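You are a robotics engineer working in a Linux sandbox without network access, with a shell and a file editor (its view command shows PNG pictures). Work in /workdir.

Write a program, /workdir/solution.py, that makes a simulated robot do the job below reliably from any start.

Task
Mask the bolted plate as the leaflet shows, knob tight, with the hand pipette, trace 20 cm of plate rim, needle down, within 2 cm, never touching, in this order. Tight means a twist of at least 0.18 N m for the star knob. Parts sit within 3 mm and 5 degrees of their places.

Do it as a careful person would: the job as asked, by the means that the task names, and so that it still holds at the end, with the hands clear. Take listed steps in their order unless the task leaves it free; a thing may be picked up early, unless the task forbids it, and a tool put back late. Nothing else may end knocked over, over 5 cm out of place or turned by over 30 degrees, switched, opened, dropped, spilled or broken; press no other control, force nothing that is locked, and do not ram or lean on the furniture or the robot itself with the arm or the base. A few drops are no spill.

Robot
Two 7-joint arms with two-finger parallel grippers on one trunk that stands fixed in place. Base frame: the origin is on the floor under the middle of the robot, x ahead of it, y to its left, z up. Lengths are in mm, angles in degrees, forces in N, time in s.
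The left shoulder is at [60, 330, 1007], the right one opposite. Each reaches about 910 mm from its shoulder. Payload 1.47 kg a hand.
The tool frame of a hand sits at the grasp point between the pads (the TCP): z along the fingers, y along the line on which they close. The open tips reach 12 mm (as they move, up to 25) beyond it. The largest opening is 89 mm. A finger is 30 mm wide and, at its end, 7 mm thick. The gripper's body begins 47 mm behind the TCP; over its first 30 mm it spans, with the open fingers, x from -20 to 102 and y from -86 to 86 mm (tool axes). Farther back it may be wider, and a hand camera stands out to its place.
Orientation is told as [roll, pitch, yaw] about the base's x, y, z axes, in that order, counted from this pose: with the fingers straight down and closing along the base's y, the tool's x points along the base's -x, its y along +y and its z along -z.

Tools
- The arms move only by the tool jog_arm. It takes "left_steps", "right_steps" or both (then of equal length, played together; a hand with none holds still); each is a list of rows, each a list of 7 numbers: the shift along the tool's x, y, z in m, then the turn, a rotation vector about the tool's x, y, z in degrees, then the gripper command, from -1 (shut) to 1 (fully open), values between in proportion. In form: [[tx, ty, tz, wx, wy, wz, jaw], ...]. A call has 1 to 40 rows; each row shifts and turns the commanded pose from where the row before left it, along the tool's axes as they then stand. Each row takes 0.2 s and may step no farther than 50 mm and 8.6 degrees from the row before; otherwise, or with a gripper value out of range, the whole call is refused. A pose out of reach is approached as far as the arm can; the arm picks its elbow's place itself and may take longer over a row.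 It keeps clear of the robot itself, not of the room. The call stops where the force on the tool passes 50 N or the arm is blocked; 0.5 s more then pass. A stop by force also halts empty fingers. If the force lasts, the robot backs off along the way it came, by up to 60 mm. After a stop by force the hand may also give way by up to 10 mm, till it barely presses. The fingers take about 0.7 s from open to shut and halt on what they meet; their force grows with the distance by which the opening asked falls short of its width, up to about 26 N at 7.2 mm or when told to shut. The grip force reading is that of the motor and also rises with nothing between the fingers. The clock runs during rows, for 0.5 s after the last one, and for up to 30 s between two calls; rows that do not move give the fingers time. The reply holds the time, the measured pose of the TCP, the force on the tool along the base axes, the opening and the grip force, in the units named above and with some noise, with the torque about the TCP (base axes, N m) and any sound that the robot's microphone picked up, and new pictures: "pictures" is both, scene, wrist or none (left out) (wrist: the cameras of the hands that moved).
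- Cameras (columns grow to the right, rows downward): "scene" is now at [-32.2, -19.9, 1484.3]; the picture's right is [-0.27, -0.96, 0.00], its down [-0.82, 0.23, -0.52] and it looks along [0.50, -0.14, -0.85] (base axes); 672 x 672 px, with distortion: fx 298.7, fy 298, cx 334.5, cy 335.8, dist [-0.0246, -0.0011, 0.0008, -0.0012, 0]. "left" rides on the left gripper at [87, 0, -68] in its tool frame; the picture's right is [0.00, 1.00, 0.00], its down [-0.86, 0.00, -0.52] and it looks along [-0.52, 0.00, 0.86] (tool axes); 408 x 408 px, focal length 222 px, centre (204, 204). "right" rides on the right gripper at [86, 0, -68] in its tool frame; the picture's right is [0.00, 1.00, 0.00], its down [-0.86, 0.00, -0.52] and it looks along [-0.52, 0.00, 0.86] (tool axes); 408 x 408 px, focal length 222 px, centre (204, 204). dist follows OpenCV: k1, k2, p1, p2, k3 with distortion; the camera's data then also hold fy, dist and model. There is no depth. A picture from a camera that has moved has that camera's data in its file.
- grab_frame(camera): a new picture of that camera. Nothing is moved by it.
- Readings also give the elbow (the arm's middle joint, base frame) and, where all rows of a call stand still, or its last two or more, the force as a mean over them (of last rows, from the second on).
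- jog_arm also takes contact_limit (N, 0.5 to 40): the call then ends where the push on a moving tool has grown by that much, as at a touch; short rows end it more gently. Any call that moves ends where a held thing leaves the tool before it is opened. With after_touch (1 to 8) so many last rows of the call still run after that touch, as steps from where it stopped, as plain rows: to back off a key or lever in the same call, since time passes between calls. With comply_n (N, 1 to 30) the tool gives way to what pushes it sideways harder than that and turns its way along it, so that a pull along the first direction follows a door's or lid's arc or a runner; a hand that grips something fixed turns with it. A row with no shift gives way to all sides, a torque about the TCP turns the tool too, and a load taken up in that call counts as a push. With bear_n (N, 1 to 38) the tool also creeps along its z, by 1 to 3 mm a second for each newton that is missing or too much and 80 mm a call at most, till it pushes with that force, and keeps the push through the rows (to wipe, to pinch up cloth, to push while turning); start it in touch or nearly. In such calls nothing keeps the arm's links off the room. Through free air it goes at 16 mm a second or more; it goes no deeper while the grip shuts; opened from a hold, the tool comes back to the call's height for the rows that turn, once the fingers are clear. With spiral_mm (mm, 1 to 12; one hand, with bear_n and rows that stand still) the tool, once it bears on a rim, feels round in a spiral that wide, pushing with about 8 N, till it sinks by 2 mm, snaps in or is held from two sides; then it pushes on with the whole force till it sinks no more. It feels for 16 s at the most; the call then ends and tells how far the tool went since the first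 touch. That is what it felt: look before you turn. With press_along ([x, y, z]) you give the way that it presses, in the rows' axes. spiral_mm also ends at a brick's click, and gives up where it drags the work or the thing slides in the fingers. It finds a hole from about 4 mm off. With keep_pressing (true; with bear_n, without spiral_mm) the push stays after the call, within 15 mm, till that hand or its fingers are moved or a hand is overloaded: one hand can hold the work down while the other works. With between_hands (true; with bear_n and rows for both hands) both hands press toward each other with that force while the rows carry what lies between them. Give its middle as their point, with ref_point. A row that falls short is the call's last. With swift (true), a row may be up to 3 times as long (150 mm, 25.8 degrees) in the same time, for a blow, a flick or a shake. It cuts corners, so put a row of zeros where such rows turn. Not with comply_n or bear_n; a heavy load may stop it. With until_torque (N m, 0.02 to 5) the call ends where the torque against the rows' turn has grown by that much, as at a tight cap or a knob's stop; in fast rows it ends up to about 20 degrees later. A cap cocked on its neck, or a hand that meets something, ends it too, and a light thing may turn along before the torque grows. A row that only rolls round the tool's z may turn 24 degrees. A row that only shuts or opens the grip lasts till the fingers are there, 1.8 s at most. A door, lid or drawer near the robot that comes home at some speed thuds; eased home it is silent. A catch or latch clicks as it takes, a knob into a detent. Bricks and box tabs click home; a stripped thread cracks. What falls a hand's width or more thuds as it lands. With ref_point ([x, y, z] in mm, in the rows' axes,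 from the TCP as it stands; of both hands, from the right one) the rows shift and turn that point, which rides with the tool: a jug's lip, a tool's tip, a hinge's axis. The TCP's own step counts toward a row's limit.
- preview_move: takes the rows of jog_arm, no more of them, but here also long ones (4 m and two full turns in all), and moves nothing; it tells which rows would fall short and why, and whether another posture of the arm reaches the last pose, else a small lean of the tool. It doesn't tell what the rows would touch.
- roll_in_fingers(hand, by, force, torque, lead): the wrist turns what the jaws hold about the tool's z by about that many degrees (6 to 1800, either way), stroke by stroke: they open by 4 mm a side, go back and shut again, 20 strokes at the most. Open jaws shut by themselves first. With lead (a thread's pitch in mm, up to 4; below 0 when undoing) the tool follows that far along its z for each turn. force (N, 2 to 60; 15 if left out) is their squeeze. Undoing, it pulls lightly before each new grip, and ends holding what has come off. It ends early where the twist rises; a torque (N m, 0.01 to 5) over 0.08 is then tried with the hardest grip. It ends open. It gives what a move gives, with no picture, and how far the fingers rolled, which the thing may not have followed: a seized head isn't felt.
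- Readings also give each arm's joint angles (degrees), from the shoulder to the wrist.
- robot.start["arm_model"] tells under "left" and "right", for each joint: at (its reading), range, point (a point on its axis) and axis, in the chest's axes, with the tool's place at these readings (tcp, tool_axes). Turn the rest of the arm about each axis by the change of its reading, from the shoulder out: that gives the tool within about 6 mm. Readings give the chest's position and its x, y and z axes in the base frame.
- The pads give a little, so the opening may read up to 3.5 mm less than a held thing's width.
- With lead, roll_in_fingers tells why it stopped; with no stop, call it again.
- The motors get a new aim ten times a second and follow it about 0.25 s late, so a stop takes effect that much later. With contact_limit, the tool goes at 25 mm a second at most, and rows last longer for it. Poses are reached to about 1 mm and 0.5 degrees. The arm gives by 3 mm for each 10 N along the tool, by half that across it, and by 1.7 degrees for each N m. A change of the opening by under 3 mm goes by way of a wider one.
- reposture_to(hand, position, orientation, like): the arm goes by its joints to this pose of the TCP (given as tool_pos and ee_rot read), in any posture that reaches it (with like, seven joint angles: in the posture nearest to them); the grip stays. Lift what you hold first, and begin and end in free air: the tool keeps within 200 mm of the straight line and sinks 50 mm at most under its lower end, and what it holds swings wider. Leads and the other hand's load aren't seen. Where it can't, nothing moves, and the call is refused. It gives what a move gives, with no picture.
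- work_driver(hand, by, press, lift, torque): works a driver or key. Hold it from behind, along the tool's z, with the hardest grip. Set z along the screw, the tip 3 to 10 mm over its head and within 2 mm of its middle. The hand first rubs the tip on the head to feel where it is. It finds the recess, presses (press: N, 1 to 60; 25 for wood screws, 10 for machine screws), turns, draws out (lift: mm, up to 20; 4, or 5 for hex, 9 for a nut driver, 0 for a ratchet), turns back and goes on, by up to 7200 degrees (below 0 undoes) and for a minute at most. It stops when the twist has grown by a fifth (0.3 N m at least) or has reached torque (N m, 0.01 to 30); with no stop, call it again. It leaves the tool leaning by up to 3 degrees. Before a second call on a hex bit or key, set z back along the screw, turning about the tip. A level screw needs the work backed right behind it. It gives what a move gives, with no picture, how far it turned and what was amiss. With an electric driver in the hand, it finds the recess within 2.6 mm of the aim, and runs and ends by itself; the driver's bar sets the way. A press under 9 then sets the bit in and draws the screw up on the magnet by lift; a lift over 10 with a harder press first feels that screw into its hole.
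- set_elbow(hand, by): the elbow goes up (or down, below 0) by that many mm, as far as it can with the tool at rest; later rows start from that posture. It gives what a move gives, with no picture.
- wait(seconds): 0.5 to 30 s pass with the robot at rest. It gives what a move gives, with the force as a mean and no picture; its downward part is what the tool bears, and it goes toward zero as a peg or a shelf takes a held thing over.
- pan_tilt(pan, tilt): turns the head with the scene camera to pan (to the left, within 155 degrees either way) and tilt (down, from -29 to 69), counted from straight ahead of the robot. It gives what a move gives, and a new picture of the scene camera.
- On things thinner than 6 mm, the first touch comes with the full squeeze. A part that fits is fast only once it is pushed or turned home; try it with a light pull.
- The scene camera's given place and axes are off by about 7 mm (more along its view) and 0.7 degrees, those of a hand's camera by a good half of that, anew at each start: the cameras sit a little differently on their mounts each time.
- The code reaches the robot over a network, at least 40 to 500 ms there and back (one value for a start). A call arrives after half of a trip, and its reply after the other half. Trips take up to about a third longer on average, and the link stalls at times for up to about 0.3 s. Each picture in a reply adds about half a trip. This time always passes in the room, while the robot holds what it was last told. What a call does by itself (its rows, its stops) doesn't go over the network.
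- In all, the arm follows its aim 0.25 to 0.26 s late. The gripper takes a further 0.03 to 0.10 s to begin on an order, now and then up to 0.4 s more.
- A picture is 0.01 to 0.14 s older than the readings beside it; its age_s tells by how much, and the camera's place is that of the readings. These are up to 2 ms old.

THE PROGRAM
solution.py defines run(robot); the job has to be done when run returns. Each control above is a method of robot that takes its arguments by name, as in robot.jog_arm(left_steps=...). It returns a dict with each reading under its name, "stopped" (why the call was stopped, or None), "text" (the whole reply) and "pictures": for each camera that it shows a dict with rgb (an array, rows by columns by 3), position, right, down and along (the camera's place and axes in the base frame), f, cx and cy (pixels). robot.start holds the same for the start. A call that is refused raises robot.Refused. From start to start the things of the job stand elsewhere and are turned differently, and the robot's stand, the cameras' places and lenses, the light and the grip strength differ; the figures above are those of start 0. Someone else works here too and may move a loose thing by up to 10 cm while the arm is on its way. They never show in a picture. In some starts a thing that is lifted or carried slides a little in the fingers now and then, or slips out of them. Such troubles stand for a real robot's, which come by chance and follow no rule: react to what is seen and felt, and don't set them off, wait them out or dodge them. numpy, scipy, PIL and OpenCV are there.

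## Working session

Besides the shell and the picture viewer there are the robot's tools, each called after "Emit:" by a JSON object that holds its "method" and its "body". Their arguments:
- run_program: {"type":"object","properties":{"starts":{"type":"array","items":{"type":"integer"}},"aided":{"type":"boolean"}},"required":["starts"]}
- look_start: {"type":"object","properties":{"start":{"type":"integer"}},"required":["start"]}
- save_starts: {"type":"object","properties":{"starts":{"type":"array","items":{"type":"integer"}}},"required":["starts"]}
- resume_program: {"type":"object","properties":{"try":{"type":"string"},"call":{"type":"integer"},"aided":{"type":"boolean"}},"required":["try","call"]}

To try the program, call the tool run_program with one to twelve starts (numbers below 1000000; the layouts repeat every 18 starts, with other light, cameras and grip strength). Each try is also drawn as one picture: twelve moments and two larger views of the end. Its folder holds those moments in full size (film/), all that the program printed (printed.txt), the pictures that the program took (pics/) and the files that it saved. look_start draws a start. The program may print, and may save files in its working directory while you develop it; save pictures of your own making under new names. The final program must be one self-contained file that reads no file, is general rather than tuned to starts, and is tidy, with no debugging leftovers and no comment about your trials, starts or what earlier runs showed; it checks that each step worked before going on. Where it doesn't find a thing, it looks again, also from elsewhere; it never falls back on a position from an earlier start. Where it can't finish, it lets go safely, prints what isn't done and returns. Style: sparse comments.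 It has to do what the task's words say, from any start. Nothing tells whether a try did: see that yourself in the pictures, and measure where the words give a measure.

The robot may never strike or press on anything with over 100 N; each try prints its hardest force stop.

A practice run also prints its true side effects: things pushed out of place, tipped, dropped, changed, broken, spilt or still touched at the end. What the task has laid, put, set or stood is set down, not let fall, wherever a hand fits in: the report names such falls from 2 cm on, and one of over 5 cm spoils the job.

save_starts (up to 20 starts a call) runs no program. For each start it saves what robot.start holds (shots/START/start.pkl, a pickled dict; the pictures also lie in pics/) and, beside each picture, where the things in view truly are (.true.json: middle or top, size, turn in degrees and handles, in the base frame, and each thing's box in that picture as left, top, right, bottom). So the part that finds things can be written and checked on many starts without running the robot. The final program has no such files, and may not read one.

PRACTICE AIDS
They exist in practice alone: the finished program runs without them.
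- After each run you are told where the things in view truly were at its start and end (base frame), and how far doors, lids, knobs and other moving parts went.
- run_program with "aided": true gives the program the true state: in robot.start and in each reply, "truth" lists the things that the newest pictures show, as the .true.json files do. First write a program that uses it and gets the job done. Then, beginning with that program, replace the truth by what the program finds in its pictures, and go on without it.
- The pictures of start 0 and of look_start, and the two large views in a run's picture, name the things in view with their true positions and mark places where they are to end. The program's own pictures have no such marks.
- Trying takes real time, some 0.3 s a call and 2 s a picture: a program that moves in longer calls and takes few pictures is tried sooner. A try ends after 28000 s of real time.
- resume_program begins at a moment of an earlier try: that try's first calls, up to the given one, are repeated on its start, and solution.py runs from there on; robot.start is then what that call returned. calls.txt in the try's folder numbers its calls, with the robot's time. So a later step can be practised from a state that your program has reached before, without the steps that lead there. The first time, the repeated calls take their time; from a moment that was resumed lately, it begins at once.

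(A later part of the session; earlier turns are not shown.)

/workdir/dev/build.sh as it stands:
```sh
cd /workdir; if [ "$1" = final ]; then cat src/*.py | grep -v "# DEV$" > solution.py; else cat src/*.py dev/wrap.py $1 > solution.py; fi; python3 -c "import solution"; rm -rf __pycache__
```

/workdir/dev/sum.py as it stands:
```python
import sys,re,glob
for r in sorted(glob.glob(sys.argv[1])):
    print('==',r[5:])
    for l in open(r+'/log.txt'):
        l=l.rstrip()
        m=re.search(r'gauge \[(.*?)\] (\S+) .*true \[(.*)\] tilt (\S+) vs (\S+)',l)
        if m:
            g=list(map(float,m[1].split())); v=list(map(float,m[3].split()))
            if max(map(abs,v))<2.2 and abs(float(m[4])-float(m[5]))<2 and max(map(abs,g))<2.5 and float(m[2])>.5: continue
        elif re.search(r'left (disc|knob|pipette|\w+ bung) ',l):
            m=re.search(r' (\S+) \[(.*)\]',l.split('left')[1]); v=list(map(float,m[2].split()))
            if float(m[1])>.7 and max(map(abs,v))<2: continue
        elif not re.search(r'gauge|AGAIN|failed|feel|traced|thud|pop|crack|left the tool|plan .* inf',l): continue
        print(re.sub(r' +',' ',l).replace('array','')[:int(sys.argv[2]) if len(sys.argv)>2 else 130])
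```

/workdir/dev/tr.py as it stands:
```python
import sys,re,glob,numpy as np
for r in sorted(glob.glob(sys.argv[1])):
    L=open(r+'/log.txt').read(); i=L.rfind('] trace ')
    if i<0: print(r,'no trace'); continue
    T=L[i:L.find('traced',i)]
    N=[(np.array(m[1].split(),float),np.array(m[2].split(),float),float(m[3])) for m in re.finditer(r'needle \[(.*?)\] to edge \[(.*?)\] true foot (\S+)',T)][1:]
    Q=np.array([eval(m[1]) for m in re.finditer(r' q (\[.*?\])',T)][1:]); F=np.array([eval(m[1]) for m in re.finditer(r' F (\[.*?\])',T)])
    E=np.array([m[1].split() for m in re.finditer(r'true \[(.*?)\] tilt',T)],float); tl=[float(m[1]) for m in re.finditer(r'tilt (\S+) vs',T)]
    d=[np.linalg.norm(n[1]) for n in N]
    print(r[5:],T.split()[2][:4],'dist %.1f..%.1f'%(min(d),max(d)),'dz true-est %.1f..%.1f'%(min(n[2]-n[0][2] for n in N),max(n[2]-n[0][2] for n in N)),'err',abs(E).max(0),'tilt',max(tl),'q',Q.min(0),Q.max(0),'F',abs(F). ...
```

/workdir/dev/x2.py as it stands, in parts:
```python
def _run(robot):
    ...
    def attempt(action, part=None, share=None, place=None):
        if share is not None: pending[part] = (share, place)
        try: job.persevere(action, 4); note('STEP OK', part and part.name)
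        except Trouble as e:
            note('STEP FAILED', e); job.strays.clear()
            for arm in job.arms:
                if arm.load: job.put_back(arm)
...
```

Emit:
{"method": "run_program", "body": {"starts": [113,114,115,116,117,118,201,202,203,204,205,206], "aided": true}}

```text
start 113: the program ran to its end; ended at 815 s after 283 calls; force stops 0; side effects: none; picture: runs/020_start113/film.png
truly, at the start (base frame, mm): masking disc middle [571.0, 217.0, 751.0], turned -57.0 degrees; star knob middle [350.0, -603.0, 752.0], turned -98.0 degrees; masking bung middle [245.0, 201.0, 762.0], turned -88.0 degrees; masking bung middle [247.0, 153.0, 762.0], turned -88.0 degrees; masking bung middle [249.0, 105.0, 762.0], turned -88.0 degrees; masking bung middle [293.0, 203.0, 762.0], turned -88.0 degrees; masking bung middle [295.0, 155.0, 762.0], turned -88.0 degrees; masking bung middle [297.0, 107.0, 762.0], turned -88.0 degrees; masking bung middle [341.0, 205.0, 762.0], turned -88.0 degrees; masking bung middle [343.0, 157.0, 762.0], turned -88.0 degrees; masking bung middle [345.0, 109.0, 762.0], turned -88.0 degrees; hand pipette middle [348.0, -462.0, 757.0], turned -73.0 degrees; bolted seat plate middle [413.0, -150.0, 791.0], turned -90.0 degrees; plug rack middle [295.0, 155.0, 748.0], turned -88.0 degrees; leaflet middle [746.0, -168.0, 873.0], turned -93.0 degrees
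truly, at the end (base frame, mm): masking disc middle [415.0, -150.0, 784.0], turned -52.0 degrees; star knob middle [415.0, -150.0, 807.0], turned -57.0 degrees; masking bung middle [515.0, -98.0, 790.0], turned -102.0 degrees; masking bung middle [524.0, -150.0, 790.0], turned -162.0 degrees; masking bung middle [490.0, -246.0, 790.0], turned -176.0 degrees; masking bung middle [490.0, -54.0, 790.0], turned -179.0 degrees; masking bung middle [515.0, -202.0, 790.0], turned -118.0 degrees; masking bung middle [427.0, 31.0, 812.0], turned -165.0 degrees; masking bung middle [541.0, -53.0, 810.0], turned -108.0 degrees; masking bung middle [541.0, -247.0, 810.0], turned 170.0 degrees; masking bung middle [427.0, -331.0, 812.0], turned 167.0 degrees; hand pipette middle [347.0, -459.0, 757.0], turned -73.0 degrees; bolted seat plate middle [413.0, -150.0, 791.0], turned -90.0 degrees
cpu 191 sim 815.0 pics 69

start 114: the program ran to its end; ended at 758 s after 265 calls; force stops 0; side effects: none; picture: runs/020_start114/film.png
truly, at the start (base frame, mm): masking disc middle [488.0, 162.0, 751.0], turned -102.0 degrees; star knob middle [245.0, -436.0, 752.0], turned -70.0 degrees; masking bung middle [251.0, 233.0, 762.0], turned -88.0 degrees; masking bung middle [252.0, 185.0, 762.0], turned -88.0 degrees; masking bung middle [254.0, 137.0, 762.0], turned -88.0 degrees; masking bung middle [299.0, 235.0, 762.0], turned -88.0 degrees; masking bung middle [300.0, 187.0, 762.0], turned -88.0 degrees; masking bung middle [302.0, 139.0, 762.0], turned -88.0 degrees; masking bung middle [347.0, 237.0, 762.0], turned -88.0 degrees; masking bung middle [348.0, 189.0, 762.0], turned -88.0 degrees; masking bung middle [350.0, 141.0, 762.0], turned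 -88.0 degrees; hand pipette middle [469.0, -442.0, 757.0], turned -114.0 degrees; bolted seat plate middle [413.0, -150.0, 791.0], turned -90.0 degrees; plug rack middle [300.0, 187.0, 748.0], turned -88.0 degrees
truly, at the end (base frame, mm): masking disc middle [415.0, -150.0, 784.0], turned -146.0 degrees; star knob middle [415.0, -150.0, 807.0], turned -117.0 degrees; masking bung middle [524.0, -150.0, 790.0], turned -177.0 degrees; masking bung middle [515.0, -98.0, 790.0], turned -179.0 degrees; masking bung middle [515.0, -202.0, 790.0], turned 168.0 degrees; masking bung middle [490.0, -246.0, 790.0], turned -176.0 degrees; masking bung middle [490.0, -54.0, 790.0], turned -132.0 degrees; masking bung middle [427.0, 31.0, 812.0], turned -118.0 degrees; masking bung middle [427.0, -331.0, 812.0], turned -135.0 degrees; masking bung middle [541.0, -53.0, 810.0], turned -107.0 degrees; masking bung middle [541.0, -247.0, 810.0], turned 152.0 degrees; hand pipette middle [471.0, -442.0, 757.0], turned -114.0 degrees; bolted seat plate middle [413.0, -150.0, 791.0], turned -90.0 degrees
cpu 185 sim 757.6 pics 69

start 115: the program ran to its end; ended at 800 s after 276 calls; force stops 0; side effects: none; picture: runs/020_start115/film.png
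truly, at the start (base frame, mm): masking disc middle [493.0, 226.0, 751.0], turned -77.0 degrees; star knob middle [416.0, -575.0, 752.0], turned -106.0 degrees; masking bung middle [251.0, 247.0, 762.0], turned -84.0 degrees; masking bung middle [256.0, 199.0, 762.0], turned -84.0 degrees; masking bung middle [261.0, 152.0, 762.0], turned -84.0 degrees; masking bung middle [299.0, 252.0, 762.0], turned -84.0 degrees; masking bung middle [304.0, 204.0, 762.0], turned -84.0 degrees; masking bung middle [308.0, 156.0, 762.0], turned -84.0 degrees; masking bung middle [347.0, 257.0, 762.0], turned -84.0 degrees; masking bung middle [351.0, 209.0, 762.0], turned -84.0 degrees; masking bung middle [356.0, 161.0, 762.0], turned -84.0 degrees; hand pipette middle [459.0, -509.0, 757.0], turned -85.0 degrees; bolted seat plate middle [413.0, -150.0, 791.0], turned -90.0 degrees; plug rack middle [304.0, 204.0, 748.0], turned -84.0 degrees
truly, at the end (base frame, mm): masking disc middle [416.0, -150.0, 784.0], turned -93.0 degrees; star knob middle [415.0, -150.0, 807.0], turned -118.0 degrees; masking bung middle [524.0, -150.0, 790.0], turned -173.0 degrees; masking bung middle [515.0, -98.0, 790.0], turned -98.0 degrees; masking bung middle [515.0, -202.0, 790.0], turned -114.0 degrees; masking bung middle [490.0, -246.0, 790.0], turned -172.0 degrees; masking bung middle [490.0, -54.0, 790.0], turned -175.0 degrees; masking bung middle [541.0, -53.0, 810.0], turned -91.0 degrees; masking bung middle [427.0, -331.0, 812.0], turned -132.0 degrees; masking bung middle [427.0, 31.0, 812.0], turned -83.0 degrees; masking bung middle [541.0, -247.0, 810.0], turned 176.0 degrees; hand pipette middle [460.0, -508.0, 757.0], turned -85.0 degrees; bolted seat plate middle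 [413.0, -150.0, 791.0], turned -90.0 degrees
cpu 184 sim 799.5 pics 69

start 116: the program ran to its end; ended at 763 s after 288 calls; force stops 0; side effects: none; picture: runs/020_start116/film.png
truly, at the start (base frame, mm): masking disc middle [538.0, 194.0, 751.0], turned -92.0 degrees; star knob middle [278.0, -440.0, 752.0], turned -89.0 degrees; masking bung middle [257.0, 253.0, 762.0], turned -96.0 degrees; masking bung middle [253.0, 206.0, 762.0], turned -96.0 degrees; masking bung middle [248.0, 158.0, 762.0], turned -96.0 degrees; masking bung middle [305.0, 249.0, 762.0], turned -96.0 degrees; masking bung middle [300.0, 201.0, 762.0], turned -96.0 degrees; masking bung middle [296.0, 153.0, 762.0], turned -96.0 degrees; masking bung middle [353.0, 244.0, 762.0], turned -96.0 degrees; masking bung middle [348.0, 196.0, 762.0], turned -96.0 degrees; masking bung middle [343.0, 148.0, 762.0], turned -96.0 degrees; hand pipette middle [473.0, -489.0, 757.0], turned -91.0 degrees; bolted seat plate middle [413.0, -150.0, 791.0], turned -90.0 degrees; plug rack middle [300.0, 201.0, 748.0], turned -96.0 degrees
truly, at the end (base frame, mm): masking disc middle [415.0, -151.0, 784.0], turned -105.0 degrees; star knob middle [415.0, -150.0, 807.0], turned 179.0 degrees; masking bung middle [490.0, -54.0, 790.0], turned -124.0 degrees; masking bung middle [524.0, -150.0, 790.0], turned -170.0 degrees; masking bung middle [515.0, -98.0, 790.0], turned -124.0 degrees; masking bung middle [490.0, -246.0, 790.0], turned -141.0 degrees; masking bung middle [515.0, -202.0, 790.0], turned -152.0 degrees; masking bung middle [541.0, -247.0, 810.0], turned -147.0 degrees; masking bung middle [427.0, -331.0, 812.0], turned -170.0 degrees; masking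 bung middle [541.0, -53.0, 810.0], turned -117.0 degrees; masking bung middle [427.0, 31.0, 812.0], turned -128.0 degrees; hand pipette middle [473.0, -489.0, 757.0], turned -91.0 degrees; bolted seat plate middle [413.0, -150.0, 791.0], turned -90.0 degrees
cpu 164 sim 763.1 pics 69

start 117: the program ran to its end; ended at 845 s after 278 calls; force stops 0; side effects: none; picture: runs/020_start117/film.png
truly, at the start (base frame, mm): masking disc middle [525.0, 232.0, 751.0], turned -61.0 degrees; star knob middle [331.0, -487.0, 752.0], turned -68.0 degrees; masking bung middle [271.0, 289.0, 762.0], turned -84.0 degrees; masking bung middle [276.0, 241.0, 762.0], turned -84.0 degrees; masking bung middle [281.0, 194.0, 762.0], turned -84.0 degrees; masking bung middle [319.0, 294.0, 762.0], turned -84.0 degrees; masking bung middle [324.0, 247.0, 762.0], turned -84.0 degrees; masking bung middle [329.0, 199.0, 762.0], turned -84.0 degrees; masking bung middle [366.0, 300.0, 762.0], turned -84.0 degrees; masking bung middle [372.0, 252.0, 762.0], turned -84.0 degrees; masking bung middle [377.0, 204.0, 762.0], turned -84.0 degrees; hand pipette middle [487.0, -480.0, 757.0], turned -114.0 degrees; bolted seat plate middle [413.0, -150.0, 791.0], turned -90.0 degrees; leaflet middle [664.0, -111.0, 873.0], turned -102.0 degrees; plug rack middle [324.0, 247.0, 748.0], turned -84.0 degrees
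truly, at the end (base frame, mm): masking disc middle [415.0, -151.0, 784.0], turned -76.0 degrees; star knob middle [415.0, -150.0, 807.0], turned -57.0 degrees; masking bung middle [490.0, -54.0, 790.0], turned -174.0 degrees; masking bung middle [524.0, -150.0, 790.0], turned -172.0 degrees; masking bung middle [515.0, -98.0, 790.0], turned -143.0 degrees; masking bung middle [490.0, -246.0, 790.0], turned -116.0 degrees; masking bung middle [515.0, -202.0, 790.0], turned -156.0 degrees; masking bung middle [541.0, -53.0, 810.0], turned -44.0 degrees; masking bung middle [427.0, -331.0, 812.0], turned -145.0 degrees; masking bung middle [427.0, 31.0, 812.0], turned -116.0 degrees; masking bung middle [541.0, -247.0, 810.0], turned -80.0 degrees; hand pipette middle [488.0, -480.0, 757.0], turned -115.0 degrees; bolted seat plate middle [413.0, -150.0, 791.0], turned -90.0 degrees
cpu 172 sim 845.1 pics 68

start 118: the program ran to its end; ended at 839 s after 284 calls; force stops 0; side effects: none; picture: runs/020_start118/film.png
truly, at the start (base frame, mm): masking disc middle [516.0, 213.0, 751.0], turned -100.0 degrees; star knob middle [383.0, -547.0, 752.0], turned -103.0 degrees; masking bung middle [283.0, 300.0, 762.0], turned -101.0 degrees; masking bung middle [274.0, 252.0, 762.0], turned -101.0 degrees; masking bung middle [266.0, 205.0, 762.0], turned -101.0 degrees; masking bung middle [330.0, 291.0, 762.0], turned -101.0 degrees; masking bung middle [322.0, 244.0, 762.0], turned -101.0 degrees; masking bung middle [313.0, 196.0, 762.0], turned -101.0 degrees; masking bung middle [378.0, 282.0, 762.0], turned -101.0 degrees; masking bung middle [369.0, 235.0, 762.0], turned -101.0 degrees; masking bung middle [360.0, 188.0, 762.0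], turned -101.0 degrees; hand pipette middle [340.0, -478.0, 757.0], turned -97.0 degrees; bolted seat plate middle [413.0, -150.0, 791.0], turned -90.0 degrees; plug rack middle [322.0, 244.0, 748.0], turned -101.0 degrees; leaflet middle [746.0, -127.0, 873.0], turned -94.0 degrees
truly, at the end (base frame, mm): masking disc middle [416.0, -150.0, 784.0], turned -129.0 degrees; star knob middle [415.0, -150.0, 807.0], turned -59.0 degrees; masking bung middle [490.0, -246.0, 790.0], turned -145.0 degrees; masking bung middle [515.0, -98.0, 790.0], turned 168.0 degrees; masking bung middle [524.0, -150.0, 790.0], turned -175.0 degrees; masking bung middle [490.0, -54.0, 790.0], turned -130.0 degrees; masking bung middle [515.0, -202.0, 790.0], turned -159.0 degrees; masking bung middle [427.0, -331.0, 812.0], turned -148.0 degrees; masking bung middle [427.0, 31.0, 812.0], turned -117.0 degrees; masking bung middle [541.0, -247.0, 810.0], turned -117.0 degrees; masking bung middle [541.0, -53.0, 810.0], turned -57.0 degrees; hand pipette middle [340.0, -478.0, 757.0], turned -97.0 degrees; bolted seat plate middle [413.0, -150.0, 791.0], turned -90.0 degrees
cpu 193 sim 839.1 pics 71

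start 201: the program ran to its end; ended at 813 s after 276 calls; force stops 0; side effects: none; picture: runs/020_start201/film.png
truly, at the start (base frame, mm): masking disc middle [702.0, 202.0, 751.0], turned -93.0 degrees; star knob middle [471.0, -553.0, 752.0], turned -120.0 degrees; masking bung middle [423.0, 269.0, 762.0], turned -98.0 degrees; masking bung middle [416.0, 222.0, 762.0], turned -98.0 degrees; masking bung middle [409.0, 174.0, 762.0], turned -98.0 degrees; masking bung middle [470.0, 262.0, 762.0], turned -98.0 degrees; masking bung middle [463.0, 215.0, 762.0], turned -98.0 degrees; masking bung middle [457.0, 167.0, 762.0], turned -98.0 degrees; masking bung middle [518.0, 256.0, 762.0], turned -98.0 degrees; masking bung middle [511.0, 208.0, 762.0], turned -98.0 degrees; masking bung middle [504.0, 161.0, 762.0], turned -98.0 degrees; hand pipette middle [658.0, -402.0, 757.0], turned -78.0 degrees; bolted seat plate middle [563.0, -100.0, 791.0], turned -90.0 degrees; plug rack middle [463.0, 215.0, 748.0], turned -98.0 degrees
truly, at the end (base frame, mm): masking disc middle [565.0, -101.0, 784.0], turned -92.0 degrees; star knob middle [565.0, -100.0, 807.0], turned -117.0 degrees; masking bung middle [640.0, -4.0, 790.0], turned -111.0 degrees; masking bung middle [665.0, -48.0, 790.0], turned -144.0 degrees; masking bung middle [674.0, -100.0, 790.0], turned -171.0 degrees; masking bung middle [640.0, -196.0, 790.0], turned -128.0 degrees; masking bung middle [665.0, -152.0, 790.0], turned -156.0 degrees; masking bung middle [577.0, 81.0, 812.0], turned -98.0 degrees; masking bung middle [691.0, -197.0, 810.0], turned -115.0 degrees; masking bung middle [691.0, -3.0, 810.0], turned -33.0 degrees; masking bung middle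 [577.0, -281.0, 812.0], turned 173.0 degrees; hand pipette middle [659.0, -401.0, 757.0], turned -78.0 degrees; bolted seat plate middle [563.0, -100.0, 791.0], turned -90.0 degrees
cpu 170 sim 813.0 pics 69

start 202: the program ran to its end; ended at 882 s after 290 calls; force stops 0; side effects: none; picture: runs/020_start202/film.png
truly, at the start (base frame, mm): masking disc middle [615.0, 48.0, 751.0], turned -74.0 degrees; star knob middle [330.0, -646.0, 752.0], turned -99.0 degrees; masking bung middle [329.0, 76.0, 762.0], turned -102.0 degrees; masking bung middle [319.0, 29.0, 762.0], turned -102.0 degrees; masking bung middle [309.0, -18.0, 762.0], turned -102.0 degrees; masking bung middle [376.0, 66.0, 762.0], turned -102.0 degrees; masking bung middle [366.0, 19.0, 762.0], turned -102.0 degrees; masking bung middle [356.0, -28.0, 762.0], turned -102.0 degrees; masking bung middle [423.0, 55.0, 762.0], turned -102.0 degrees; masking bung middle [413.0, 9.0, 762.0], turned -102.0 degrees; masking bung middle [402.0, -38.0, 762.0], turned -102.0 degrees; hand pipette middle [555.0, -652.0, 757.0], turned -72.0 degrees; bolted seat plate middle [462.0, -300.0, 791.0], turned -90.0 degrees; plug rack middle [366.0, 19.0, 748.0], turned -102.0 degrees; leaflet middle [738.0, -329.0, 873.0], turned -110.0 degrees
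truly, at the end (base frame, mm): masking disc middle [465.0, -301.0, 784.0], turned -107.0 degrees; star knob middle [465.0, -300.0, 807.0], turned -55.0 degrees; masking bung middle [574.0, -300.0, 790.0], turned -162.0 degrees; masking bung middle [565.0, -248.0, 790.0], turned -178.0 degrees; masking bung middle [565.0, -352.0, 790.0], turned 168.0 degrees; masking bung middle [540.0, -204.0, 790.0], turned -164.0 degrees; masking bung middle [540.0, -396.0, 790.0], turned -133.0 degrees; masking bung middle [477.0, -119.0, 812.0], turned -149.0 degrees; masking bung middle [591.0, -203.0, 810.0], turned -107.0 degrees; masking bung middle [591.0, -397.0, 810.0], turned 153.0 degrees; masking bung middle [477.0, -481.0, 812.0], turned 124.0 degrees; hand pipette middle [556.0, -654.0, 757.0], turned -71.0 degrees; bolted seat plate middle [462.0, -300.0, 791.0], turned -90.0 degrees
cpu 158 sim 881.8 pics 69

start 203: the program ran to its end; ended at 808 s after 276 calls; force stops 0; side effects: none; picture: runs/020_start203/film.png
truly, at the start (base frame, mm): masking disc middle [571.0, 217.0, 751.0], turned -57.0 degrees; star knob middle [350.0, -603.0, 752.0], turned -98.0 degrees; masking bung middle [245.0, 201.0, 762.0], turned -88.0 degrees; masking bung middle [247.0, 153.0, 762.0], turned -88.0 degrees; masking bung middle [249.0, 105.0, 762.0], turned -88.0 degrees; masking bung middle [293.0, 203.0, 762.0], turned -88.0 degrees; masking bung middle [295.0, 155.0, 762.0], turned -88.0 degrees; masking bung middle [297.0, 107.0, 762.0], turned -88.0 degrees; masking bung middle [341.0, 205.0, 762.0], turned -88.0 degrees; masking bung middle [343.0, 157.0, 762.0], turned -88.0 degrees; masking bung middle [345.0, 109.0, 762.0], turned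 -88.0 degrees; hand pipette middle [348.0, -462.0, 757.0], turned -73.0 degrees; bolted seat plate middle [413.0, -150.0, 791.0], turned -90.0 degrees; plug rack middle [295.0, 155.0, 748.0], turned -88.0 degrees; leaflet middle [746.0, -168.0, 873.0], turned -93.0 degrees
truly, at the end (base frame, mm): masking disc middle [415.0, -150.0, 784.0], turned -70.0 degrees; star knob middle [415.0, -150.0, 807.0], turned -57.0 degrees; masking bung middle [524.0, -150.0, 790.0], turned -178.0 degrees; masking bung middle [515.0, -98.0, 790.0], turned 179.0 degrees; masking bung middle [490.0, -246.0, 790.0], turned -177.0 degrees; masking bung middle [515.0, -202.0, 790.0], turned -161.0 degrees; masking bung middle [490.0, -54.0, 790.0], turned -87.0 degrees; masking bung middle [427.0, 31.0, 812.0], turned -180.0 degrees; masking bung middle [541.0, -53.0, 810.0], turned -108.0 degrees; masking bung middle [541.0, -247.0, 810.0], turned 171.0 degrees; masking bung middle [427.0, -331.0, 812.0], turned -165.0 degrees; hand pipette middle [349.0, -460.0, 757.0], turned -74.0 degrees; bolted seat plate middle [413.0, -150.0, 791.0], turned -90.0 degrees
cpu 190 sim 807.9 pics 69

start 204: the program ran to its end; ended at 918 s after 284 calls; force stops 0; side effects: none; picture: runs/020_start204/film.png
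truly, at the start (base frame, mm): masking disc middle [489.0, 162.0, 751.0], turned -102.0 degrees; star knob middle [245.0, -436.0, 752.0], turned -70.0 degrees; masking bung middle [251.0, 233.0, 762.0], turned -88.0 degrees; masking bung middle [253.0, 185.0, 762.0], turned -88.0 degrees; masking bung middle [254.0, 137.0, 762.0], turned -88.0 degrees; masking bung middle [299.0, 235.0, 762.0], turned -88.0 degrees; masking bung middle [300.0, 187.0, 762.0], turned -88.0 degrees; masking bung middle [302.0, 139.0, 762.0], turned -88.0 degrees; masking bung middle [347.0, 237.0, 762.0], turned -88.0 degrees; masking bung middle [348.0, 189.0, 762.0], turned -88.0 degrees; masking bung middle [350.0, 141.0, 762.0], turned -88.0 degrees; hand pipette middle [469.0, -443.0, 757.0], turned -114.0 degrees; bolted seat plate middle [413.0, -150.0, 791.0], turned -90.0 degrees; leaflet middle [725.0, -33.0, 873.0], turned -100.0 degrees; plug rack middle [300.0, 187.0, 748.0], turned -88.0 degrees
truly, at the end (base frame, mm): masking disc middle [416.0, -150.0, 784.0], turned -146.0 degrees; star knob middle [415.0, -150.0, 807.0], turned -117.0 degrees; masking bung middle [524.0, -150.0, 790.0], turned -163.0 degrees; masking bung middle [515.0, -98.0, 790.0], turned -100.0 degrees; masking bung middle [515.0, -202.0, 790.0], turned -174.0 degrees; masking bung middle [490.0, -246.0, 790.0], turned -176.0 degrees; masking bung middle [490.0, -54.0, 790.0], turned -85.0 degrees; masking bung middle [427.0, 31.0, 812.0], turned -118.0 degrees; masking bung middle [427.0, -331.0, 812.0], turned -149.0 degrees; masking bung middle [541.0, -53.0, 810.0], turned -107.0 degrees; masking bung middle [541.0, -247.0, 810.0], turned 153.0 degrees; hand pipette middle [470.0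, -443.0, 757.0], turned -114.0 degrees; bolted seat plate middle [413.0, -150.0, 791.0], turned -90.0 degrees
cpu 189 sim 917.7 pics 73

start 205: the program ran to its end; ended at 805 s after 277 calls; force stops 0; side effects: none; picture: runs/020_start205/film.png
truly, at the start (base frame, mm): masking disc middle [493.0, 226.0, 751.0], turned -77.0 degrees; star knob middle [416.0, -575.0, 752.0], turned -106.0 degrees; masking bung middle [251.0, 247.0, 762.0], turned -84.0 degrees; masking bung middle [256.0, 199.0, 762.0], turned -84.0 degrees; masking bung middle [261.0, 152.0, 762.0], turned -84.0 degrees; masking bung middle [299.0, 252.0, 762.0], turned -84.0 degrees; masking bung middle [304.0, 204.0, 762.0], turned -84.0 degrees; masking bung middle [308.0, 156.0, 762.0], turned -84.0 degrees; masking bung middle [347.0, 257.0, 762.0], turned -84.0 degrees; masking bung middle [351.0, 209.0, 762.0], turned -84.0 degrees; masking bung middle [356.0, 161.0, 762.0], turned -84.0 degrees; hand pipette middle [459.0, -509.0, 757.0], turned -85.0 degrees; bolted seat plate middle [413.0, -150.0, 791.0], turned -90.0 degrees; leaflet middle [734.0, 4.0, 873.0], turned -84.0 degrees; plug rack middle [304.0, 204.0, 748.0], turned -84.0 degrees
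truly, at the end (base frame, mm): masking disc middle [415.0, -150.0, 784.0], turned -92.0 degrees; star knob middle [415.0, -150.0, 807.0], turned -117.0 degrees; masking bung middle [524.0, -150.0, 790.0], turned -173.0 degrees; masking bung middle [515.0, -98.0, 790.0], turned -175.0 degrees; masking bung middle [515.0, -202.0, 790.0], turned -114.0 degrees; masking bung middle [490.0, -246.0, 790.0], turned -172.0 degrees; masking bung middle [490.0, -54.0, 790.0], turned -175.0 degrees; masking bung middle [541.0, -53.0, 810.0], turned -90.0 degrees; masking bung middle [427.0, -331.0, 812.0], turned -160.0 degrees; masking bung middle [427.0, 31.0, 812.0], turned -115.0 degrees; masking bung middle [541.0, -247.0, 810.0], turned -166.0 degrees; hand pipette middle [459.0, -509.0, 757.0], turned -85.0 degrees; bolted seat plate middle [413.0, -150.0, 791.0], turned -90.0 degrees
cpu 197 sim 805.0 pics 72

start 206: the program ran to its end; ended at 819 s after 264 calls; force stops 0; side effects: none; picture: runs/020_start206/film.png
truly, at the start (base frame, mm): masking disc middle [538.0, 194.0, 751.0], turned -92.0 degrees; star knob middle [279.0, -440.0, 752.0], turned -89.0 degrees; masking bung middle [257.0, 253.0, 762.0], turned -96.0 degrees; masking bung middle [253.0, 206.0, 762.0], turned -96.0 degrees; masking bung middle [248.0, 158.0, 762.0], turned -96.0 degrees; masking bung middle [305.0, 249.0, 762.0], turned -96.0 degrees; masking bung middle [300.0, 201.0, 762.0], turned -96.0 degrees; masking bung middle [296.0, 153.0, 762.0], turned -96.0 degrees; masking bung middle [353.0, 244.0, 762.0], turned -96.0 degrees; masking bung middle [348.0, 196.0, 762.0], turned -96.0 degrees; masking bung middle [343.0, 148.0, 762.0], turned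 -96.0 degrees; hand pipette middle [473.0, -489.0, 757.0], turned -91.0 degrees; bolted seat plate middle [413.0, -150.0, 791.0], turned -90.0 degrees; leaflet middle [755.0, -148.0, 873.0], turned -97.0 degrees; plug rack middle [300.0, 201.0, 748.0], turned -96.0 degrees
truly, at the end (base frame, mm): masking disc middle [415.0, -150.0, 784.0], turned 177.0 degrees; star knob middle [415.0, -150.0, 807.0], turned -178.0 degrees; masking bung middle [490.0, -54.0, 790.0], turned -171.0 degrees; masking bung middle [524.0, -150.0, 790.0], turned -170.0 degrees; masking bung middle [515.0, -202.0, 790.0], turned -169.0 degrees; masking bung middle [490.0, -246.0, 790.0], turned -169.0 degrees; masking bung middle [515.0, -98.0, 790.0], turned -108.0 degrees; masking bung middle [541.0, -247.0, 810.0], turned -135.0 degrees; masking bung middle [427.0, -331.0, 812.0], turned -170.0 degrees; masking bung middle [541.0, -53.0, 810.0], turned -116.0 degrees; masking bung middle [427.0, 31.0, 812.0], turned -128.0 degrees; hand pipette middle [473.0, -489.0, 757.0], turned -91.0 degrees; bolted seat plate middle [413.0, -150.0, 791.0], turned -90.0 degrees
cpu 179 sim 818.4 pics 70
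```

```bash
cd /workdir && python3 dev/sum.py 'runs/020_*' 150 | grep -v "gauge\|traced" | head -60; python3 dev/tr.py 'runs/020_*' | cut -c1-110; python3 dev/sum.py 'runs/020_*' 150 | grep "gauge\|==" | head -70
```

```text
== 020_start113
[19] feel [-1. -0. 7.5] []
[23] feel [-1.5 -0.4 0.5] ['snap']
[39] feel [-0.6 -0.3 -0.1] ['snap']
[51] feel [-0.7 -0. 0.2] ['snap']
[55] feel [-0.3 -0.3 0.8] ['snap']
[69] left pipette 0.54 [0.9 4.8 0. ]
== 020_start114
[15] left disc 1.0 [-0.2 0.5 2.1]
[55] feel [-0.7 0.2 0.3] ['snap']
== 020_start115
[14] feel [0.3 0.4 0.3] []
[69] left pipette 0.81 [ 2. -0. 0.]
== 020_start116
[14] feel [-0.3 -0.1 0.4] []
[27] feel [-1. -0.5 1. ] ['snap']
[31] feel [-0.5 0.1 0.1] ['snap']
== 020_start117
[51] feel [-0.5 1.4 0.4] ['snap']
[55] feel [-0.5 -0.2 1.1] ['snap']
== 020_start118
[16] feel [0.7 0.7 1.6] []
[37] feel [-2.1 0.5 0. ] ['snap']
[46] left green bung 0.96 [-0.4 -0.1 2.2]
[49] feel [-1.4 1.3 -0.3] ['snap']
[53] feel [-2.1 -0.2 -0.2] ['snap']
== 020_start201
[14] feel [-0.3 -0.3 -0.5] []
[31] feel [-0.8 0.2 1.1] ['snap']
== 020_start202
[14] feel [ 0.4 -0.4 0.3] []
[39] feel [-0.2 0.2 0.3] ['snap']
== 020_start203
[14] feel [ 0. 0.1 -0.1] []
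[51] feel [-1.6 -0.1 0.2] ['snap']
[69] left pipette 0.58 [ 1.9 2.7 -0. ]
== 020_start204
[14] feel [-0.5 0. -0. ] []
== 020_start205
[14] feel [-0. -0.3 -0.1] []
[18] grasp failed 53.9
[34] feel [-1.7 0. 0.8] ['snap']
[42] feel [-1. 0.2 0.6] ['snap']
[58] feel [-2.1 0.2 0.3] ['snap']
== 020_start206
[52] feel [-1.4 -0.5 0.7] ['snap']
020_start113 1.03 dist 9.2..11.3 dz true-est -0.1..0.6 err [0.6 0.9 3.6] tilt 1.0 q [  12   18  -31   86   88 
020_start114 1.94 dist 9.1..11.7 dz true-est -0.3..0.4 err [0.4 0.5 0.6] tilt 0.0 q [  -3   14  -15   91   84 
020_start115 0.61 dist 9.3..12.1 dz true-est -0.3..0.5 err [0.9 0.7 2.3] tilt 1.0 q [ -17   17   -6   81   74 
020_start116 1.03 dist 9.7..11.5 dz true-est 0.1..0.9 err [1.2 0.4 0.8] tilt 1.0 q [  -7   16   -9   87   79  
020_start117 6.15 dist 9.2..11.3 dz true-est -0.2..0.9 err [1.6 0.5 1.7] tilt 0.0 q [ -18   12   29   97   62 
020_start118 1.02 dist 8.8..11.8 dz true-est 0.1..0.8 err [1.3 0.5 1. ] tilt 1.0 q [ -24   15   10   88   69  
020_start201 1.11 dist 9.6..12.3 dz true-est -0.4..0.3 err [1.1 0.6 1.7] tilt 1.0 q [ -38   17   27   77   80 
020_start202 1.15 dist 9.0..12.7 dz true-est -0.3..0.7 err [0.5 0.6 0.9] tilt 0.0 q [ -50   17   11   96   74 
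020_start203 1.03 dist 8.7..12.1 dz true-est -0.2..0.3 err [0.6 0.5 3.1] tilt 1.0 q [   6   17  -25   86   86 
020_start204 1.94 dist 8.1..10.4 dz true-est -0.2..0.5 err [1.3 0.9 1.5] tilt 1.0 q [ -44   15   29   92   65 
020_start205 0.61 dist 9.7..11.6 dz true-est -0.1..0.8 err [0.6 0.4 1. ] tilt 0.0 q [ -16   18   -6   80   74 
020_start206 0.60 dist 9.4..11.4 dz true-est 0.1..0.9 err [0.9 0.4 0.7] tilt 0.0 q [ -10   18  -14   80   78  
== 020_start113
[47] gauge [-0.5 0.1 2.9] 0.93 gap 16.8 true [-1.9 -0.1 -0.8] tilt 43 vs 45.1
[60] gauge [-0.2 -4.3 0.6] 0.77 gap 33.8 true [-0.4 0.3 -3.6] tilt 0 vs 0.2
== 020_start114
[43] gauge [ 1. 0.5 -3. ] 0.8 gap 16.8 true [ 0.9 -0.2 1.5] tilt 45 vs 45.2
== 020_start115
[64] gauge [-0.1 -0.1 0. ] 0.8 gap 33.9 true [-0.9 0.1 -2.3] tilt 1 vs 0.2
[65] gauge [ 0.1 -0.2 0. ] 0.8 gap 33.9 true [-0.9 0.7 -2.2] tilt 1 vs 0.2
== 020_start116
[23] gauge [ 0.6 0.2 -2.9] 0.89 gap 13.7 true [1.7 0.2 1.1] tilt 23 vs 23.5
[35] gauge [ 0.4 0.8 -2.2] 0.89 gap 13.6 true [ 0.8 -0.1 2.2] tilt 20 vs 20.0
[43] gauge [ 0.6 0. -2.8] 0.73 gap 16.9 true [1.6 1.3 1.2] tilt 46 vs 45.4
[47] gauge [ 0.8 -0.1 -2.9] 0.86 gap 17.1 true [ 1.8 -0.2 0.6] tilt 45 vs 45.3
== 020_start117
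== 020_start118
[33] gauge [ 0.3 -1.4 -1. ] 0.88 gap 13.9 true [ 2.3 0.3 -0.8] tilt 22 vs 22.4
[41] gauge [ 0.5 -1. -2.5] 0.73 gap 14.1 true [ 1.8 -0.5 0.4] tilt 20 vs 20.1
== 020_start201
[23] gauge [ 0.6 -0.3 -4.3] 0.78 gap 14.1 true [ 2.1 -0.4 0.3] tilt 24 vs 23.6
== 020_start202
[14] gauge [ 0.4 -5.2 0.3] 1.0 gap 30.5 true [ 0.4 0.3 -5.5] tilt 0 vs 0.1
[19] gauge [ 0.7 -2.2 -5.3] 0.47 gap 33.2 true [-1. -0.1 -1.8] tilt 0 vs 0.1
[23] gauge [ 0.6 0.3 -3.2] 0.87 gap 13.8 true [-0.1 -0.1 0.4] tilt 23 vs 23.4
[27] gauge [ 0.6 0.6 -4.3] 0.86 gap 13.9 true [1.5 0.2 1. ] tilt 22 vs 22.8
[31] gauge [ 0.6 -0.1 -4.2] 0.86 gap 14.0 true [0.8 0.6 0.6] tilt 23 vs 22.7
[47] gauge [ 0.7 0.7 -2.6] 0.86 gap 17.0 true [ 0.6 -0.1 0.3] tilt 45 vs 45.1
[55] gauge [ 0.8 -1.1 -2.9] 0.85 gap 16.9 true [ 1.2 0.7 -0.7] tilt 24 vs 23.6
== 020_start203
[60] gauge [ 0.2 -4. 0.7] 0.74 gap 34.0 true [-0.6 -0.2 -3.1] tilt 0 vs 0.2
== 020_start204
[23] gauge [ 0.6 -0.8 -4.5] 0.86 gap 13.7 true [0.9 0.2 0.1] tilt 23 vs 23.2
[31] gauge [ 0.6 0.2 -4.4] 0.86 gap 13.2 true [1. 0.3 1.6] tilt 23 vs 22.4
[35] gauge [ 0.5 -0.5 -3. ] 0.9 gap 13.5 true [0.6 0.4 1.2] tilt 20 vs 20.3
[39] gauge [ 0.6 -0.7 -3.4] 0.86 gap 14.1 true [0.6 0.1 0.4] tilt 20 vs 20.3
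[47] gauge [ 0.6 -0.4 -4. ] 0.69 gap 16.9 true [0.6 0.3 1. ] tilt 45 vs 45.0
== 020_start205
[22] gauge [ 0.7 1.4 -3. ] 0.76 gap 33.3 true [-0.9 -0.6 1.1] tilt 1 vs 0.2
[26] gauge [ 0.5 -0.6 -2.8] 0.85 gap 14.2 true [ 1.4 -0.1 0.4] tilt 23 vs 23.3
[46] gauge [-1.7 -4.1 1.3] 0.56 gap 16.8 true [0.9 0.4 0.3] tilt 45 vs 45.0
[50] gauge [ 0.4 -0.9 -0.9] 0.87 gap 16.8 true [2.4 0.1 1.2] tilt 45 vs 45.3
== 020_start206
[20] gauge [ 0.5 -0.1 -3. ] 0.87 gap 33.6 true [-0.5 -0.3 0.5] tilt 1 vs 0.3
[44] gauge [ 0.7 -1.4 -4.3] 0.79 gap 16.8 true [ 2.1 -1.3 -0.2] tilt 46 vs 45.2
```

```bash
cd /workdir && grep -B8 -A22 "grasp failed" runs/020_start205/log.txt | grep -v "^PIC" | cut -c1-150
```

```text
[16] plan knob right 0.0 [ 416.2 -576.   739.2] [433.  -34.6 772.2   0.    0.   18.6]
jog_arm r 5  t 180.4 [415.3, -576.5, 827.0] [-0.1, -0.3, 163.8] F [-0.1, 0.7, -0.1] gap 53.9 q [-48, 6, 14, 135, -2, 39, -17]  
[17]   seen knob [ 416.2 -575.9  750.7] err [ 0.2 -0.9 -1.3] 0.0
jog_arm r 1  t 188.6 [416.6, -575.6, 817.0] [-0.2, 0.1, 165.6] F [0.7, 0.6, -0.2] gap 53.9 q [-48, 8, 14, 136, -3, 37, -18]  
jog_arm r 10 {'contact_limit': 6} t 191.1 [416.1, -577.4, 772.9] [0.3, 0.1, 166.0] F [0.0, 0.3, -0.4] gap 53.9 q [-51, 14, 16, 137, -8, 30, -15]  
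[18]   close knob [ 416.2 -575.9  750.7] err [-2.8 60.1 -1.3] 0.0 -0.3 -1.7 0.7
[18] grasp failed 53.9
jog_arm r 5  t 193.3 [415.9, -575.9, 827.6] [0.3, 0.2, 166.1] F [-0.3, -0.8, 0.5] gap 53.9 q [-51, 6, 17, 136, -3, 38, -18]  
[18] plan knob right 0.0 [ 416.2 -575.9  739.2] [432.9 -34.6 772.2   0.    0.   20.4]
jog_arm r 3  t 195.2 [416.4, -576.3, 826.6] [-0.2, 0.1, 165.5] F [0.3, 0.1, 0.1] gap 53.9 q [-52, 6, 17, 135, -2, 39, -18]  
[19] plan knob right 0.0 [ 419.5 -636.3  739.2] [472.5 -40.4 772.2   0.    0.   17.8]
jog_arm r 4  t 205.2 [419.1, -636.6, 827.9] [0.3, -0.3, 157.5] F [-0.3, 0.3, -0.4] gap 53.9 q [-53, 13, 13, 127, -5, 41, -14]  
[20]   seen knob [ 419.4 -636.3  750.7] err [ 0.4 -0.3 -1.3] 0.0
jog_arm r 2  t 211.4 [419.9, -636.4, 816.2] [-0.3, 0.0, 156.6] F [0.4, 0.4, -0.8] gap 53.9 q [-53, 14, 12, 127, -4, 39, -14]  
jog_arm r 10 {'contact_limit': 6} t 214.0 [419.6, -636.0, 772.8] [0.2, 0.1, 156.6] F [0.2, -0.1, 0.1] gap 53.9 q [-51, 20, 11, 128, -7, 32, -12]  
[21]   close knob [ 419.2 -636.4  750.7] err [ 0.2 -0.4 -1.3] 86.9 -0.3 0.4 0.6
jog_arm r 1  t 215.2 [419.7, -636.3, 772.6] [0.2, 0.1, 156.6] F [-1.0, 0.2, -0.4] gap 33.3 q [-51, 20, 11, 128, -7, 32, -12]  
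jog_arm r 7  t 217.3 [419.7, -635.5, 826.7] [0.2, 0.1, 156.6] F [0.2, 0.5, -0.3] gap 33.3 q [-52, 12, 12, 127, -4, 41, -14]  
jog_arm r 18  t 222.3 [416.2, -150.5, 884.0] [-0.2, 0.0, -179.8] F [0.4, -1.4, -0.7] gap 33.3 q [-20, -10, 46, 139, 10, 48, 19]  
[22]   gauge [ 0.7  1.4 -3. ] 0.76 gap 33.3 true [-0.9 -0.6  1.1] tilt 1 vs 0.2
jog_arm r 8 {'contact_limit': 10} t 227.1 [416.6, -151.2, 853.7] [0.1, -3.1, -179.8] F [0.1, 0.0, -0.3] gap 33.3 q [-21, -2, 47, 138, 4, 46, 23]  
jog_arm r 2 {'contact_limit': 10} t 228.1 [416.8, -150.1, 850.4] [0.2, -3.1, -179.8] F [-0.3, 0.3, -0.8] gap 33.3 q [-21, -2, 47, 139, 3, 45, 24]  
jog_arm r 1 {'contact_limit': 10} t 228.8 [415.5, -151.3, 845.9] [0.2, -2.6, -179.8] F [-0.4, 0.1, -0.4] gap 33.3 q [-21, -2, 47, 140, 3, 44, 24]  
[22]   lined [-0.7 -0.9]
jog_arm r 3 {'contact_limit': 10} t 230.0 [416.8, -150.4, 855.1] [-0.3, -3.0, -179.8] F [0.1, -0.3, -0.4] gap 33.3 q [-21, -3, 47, 138, 5, 46, 22]  
```

```bash
cd /workdir && sed -i 's/job.persevere(action, 4)/job.persevere(action)/' dev/x2.py && bash dev/build.sh dev/x2.py && echo ok
```

```text
ok
```

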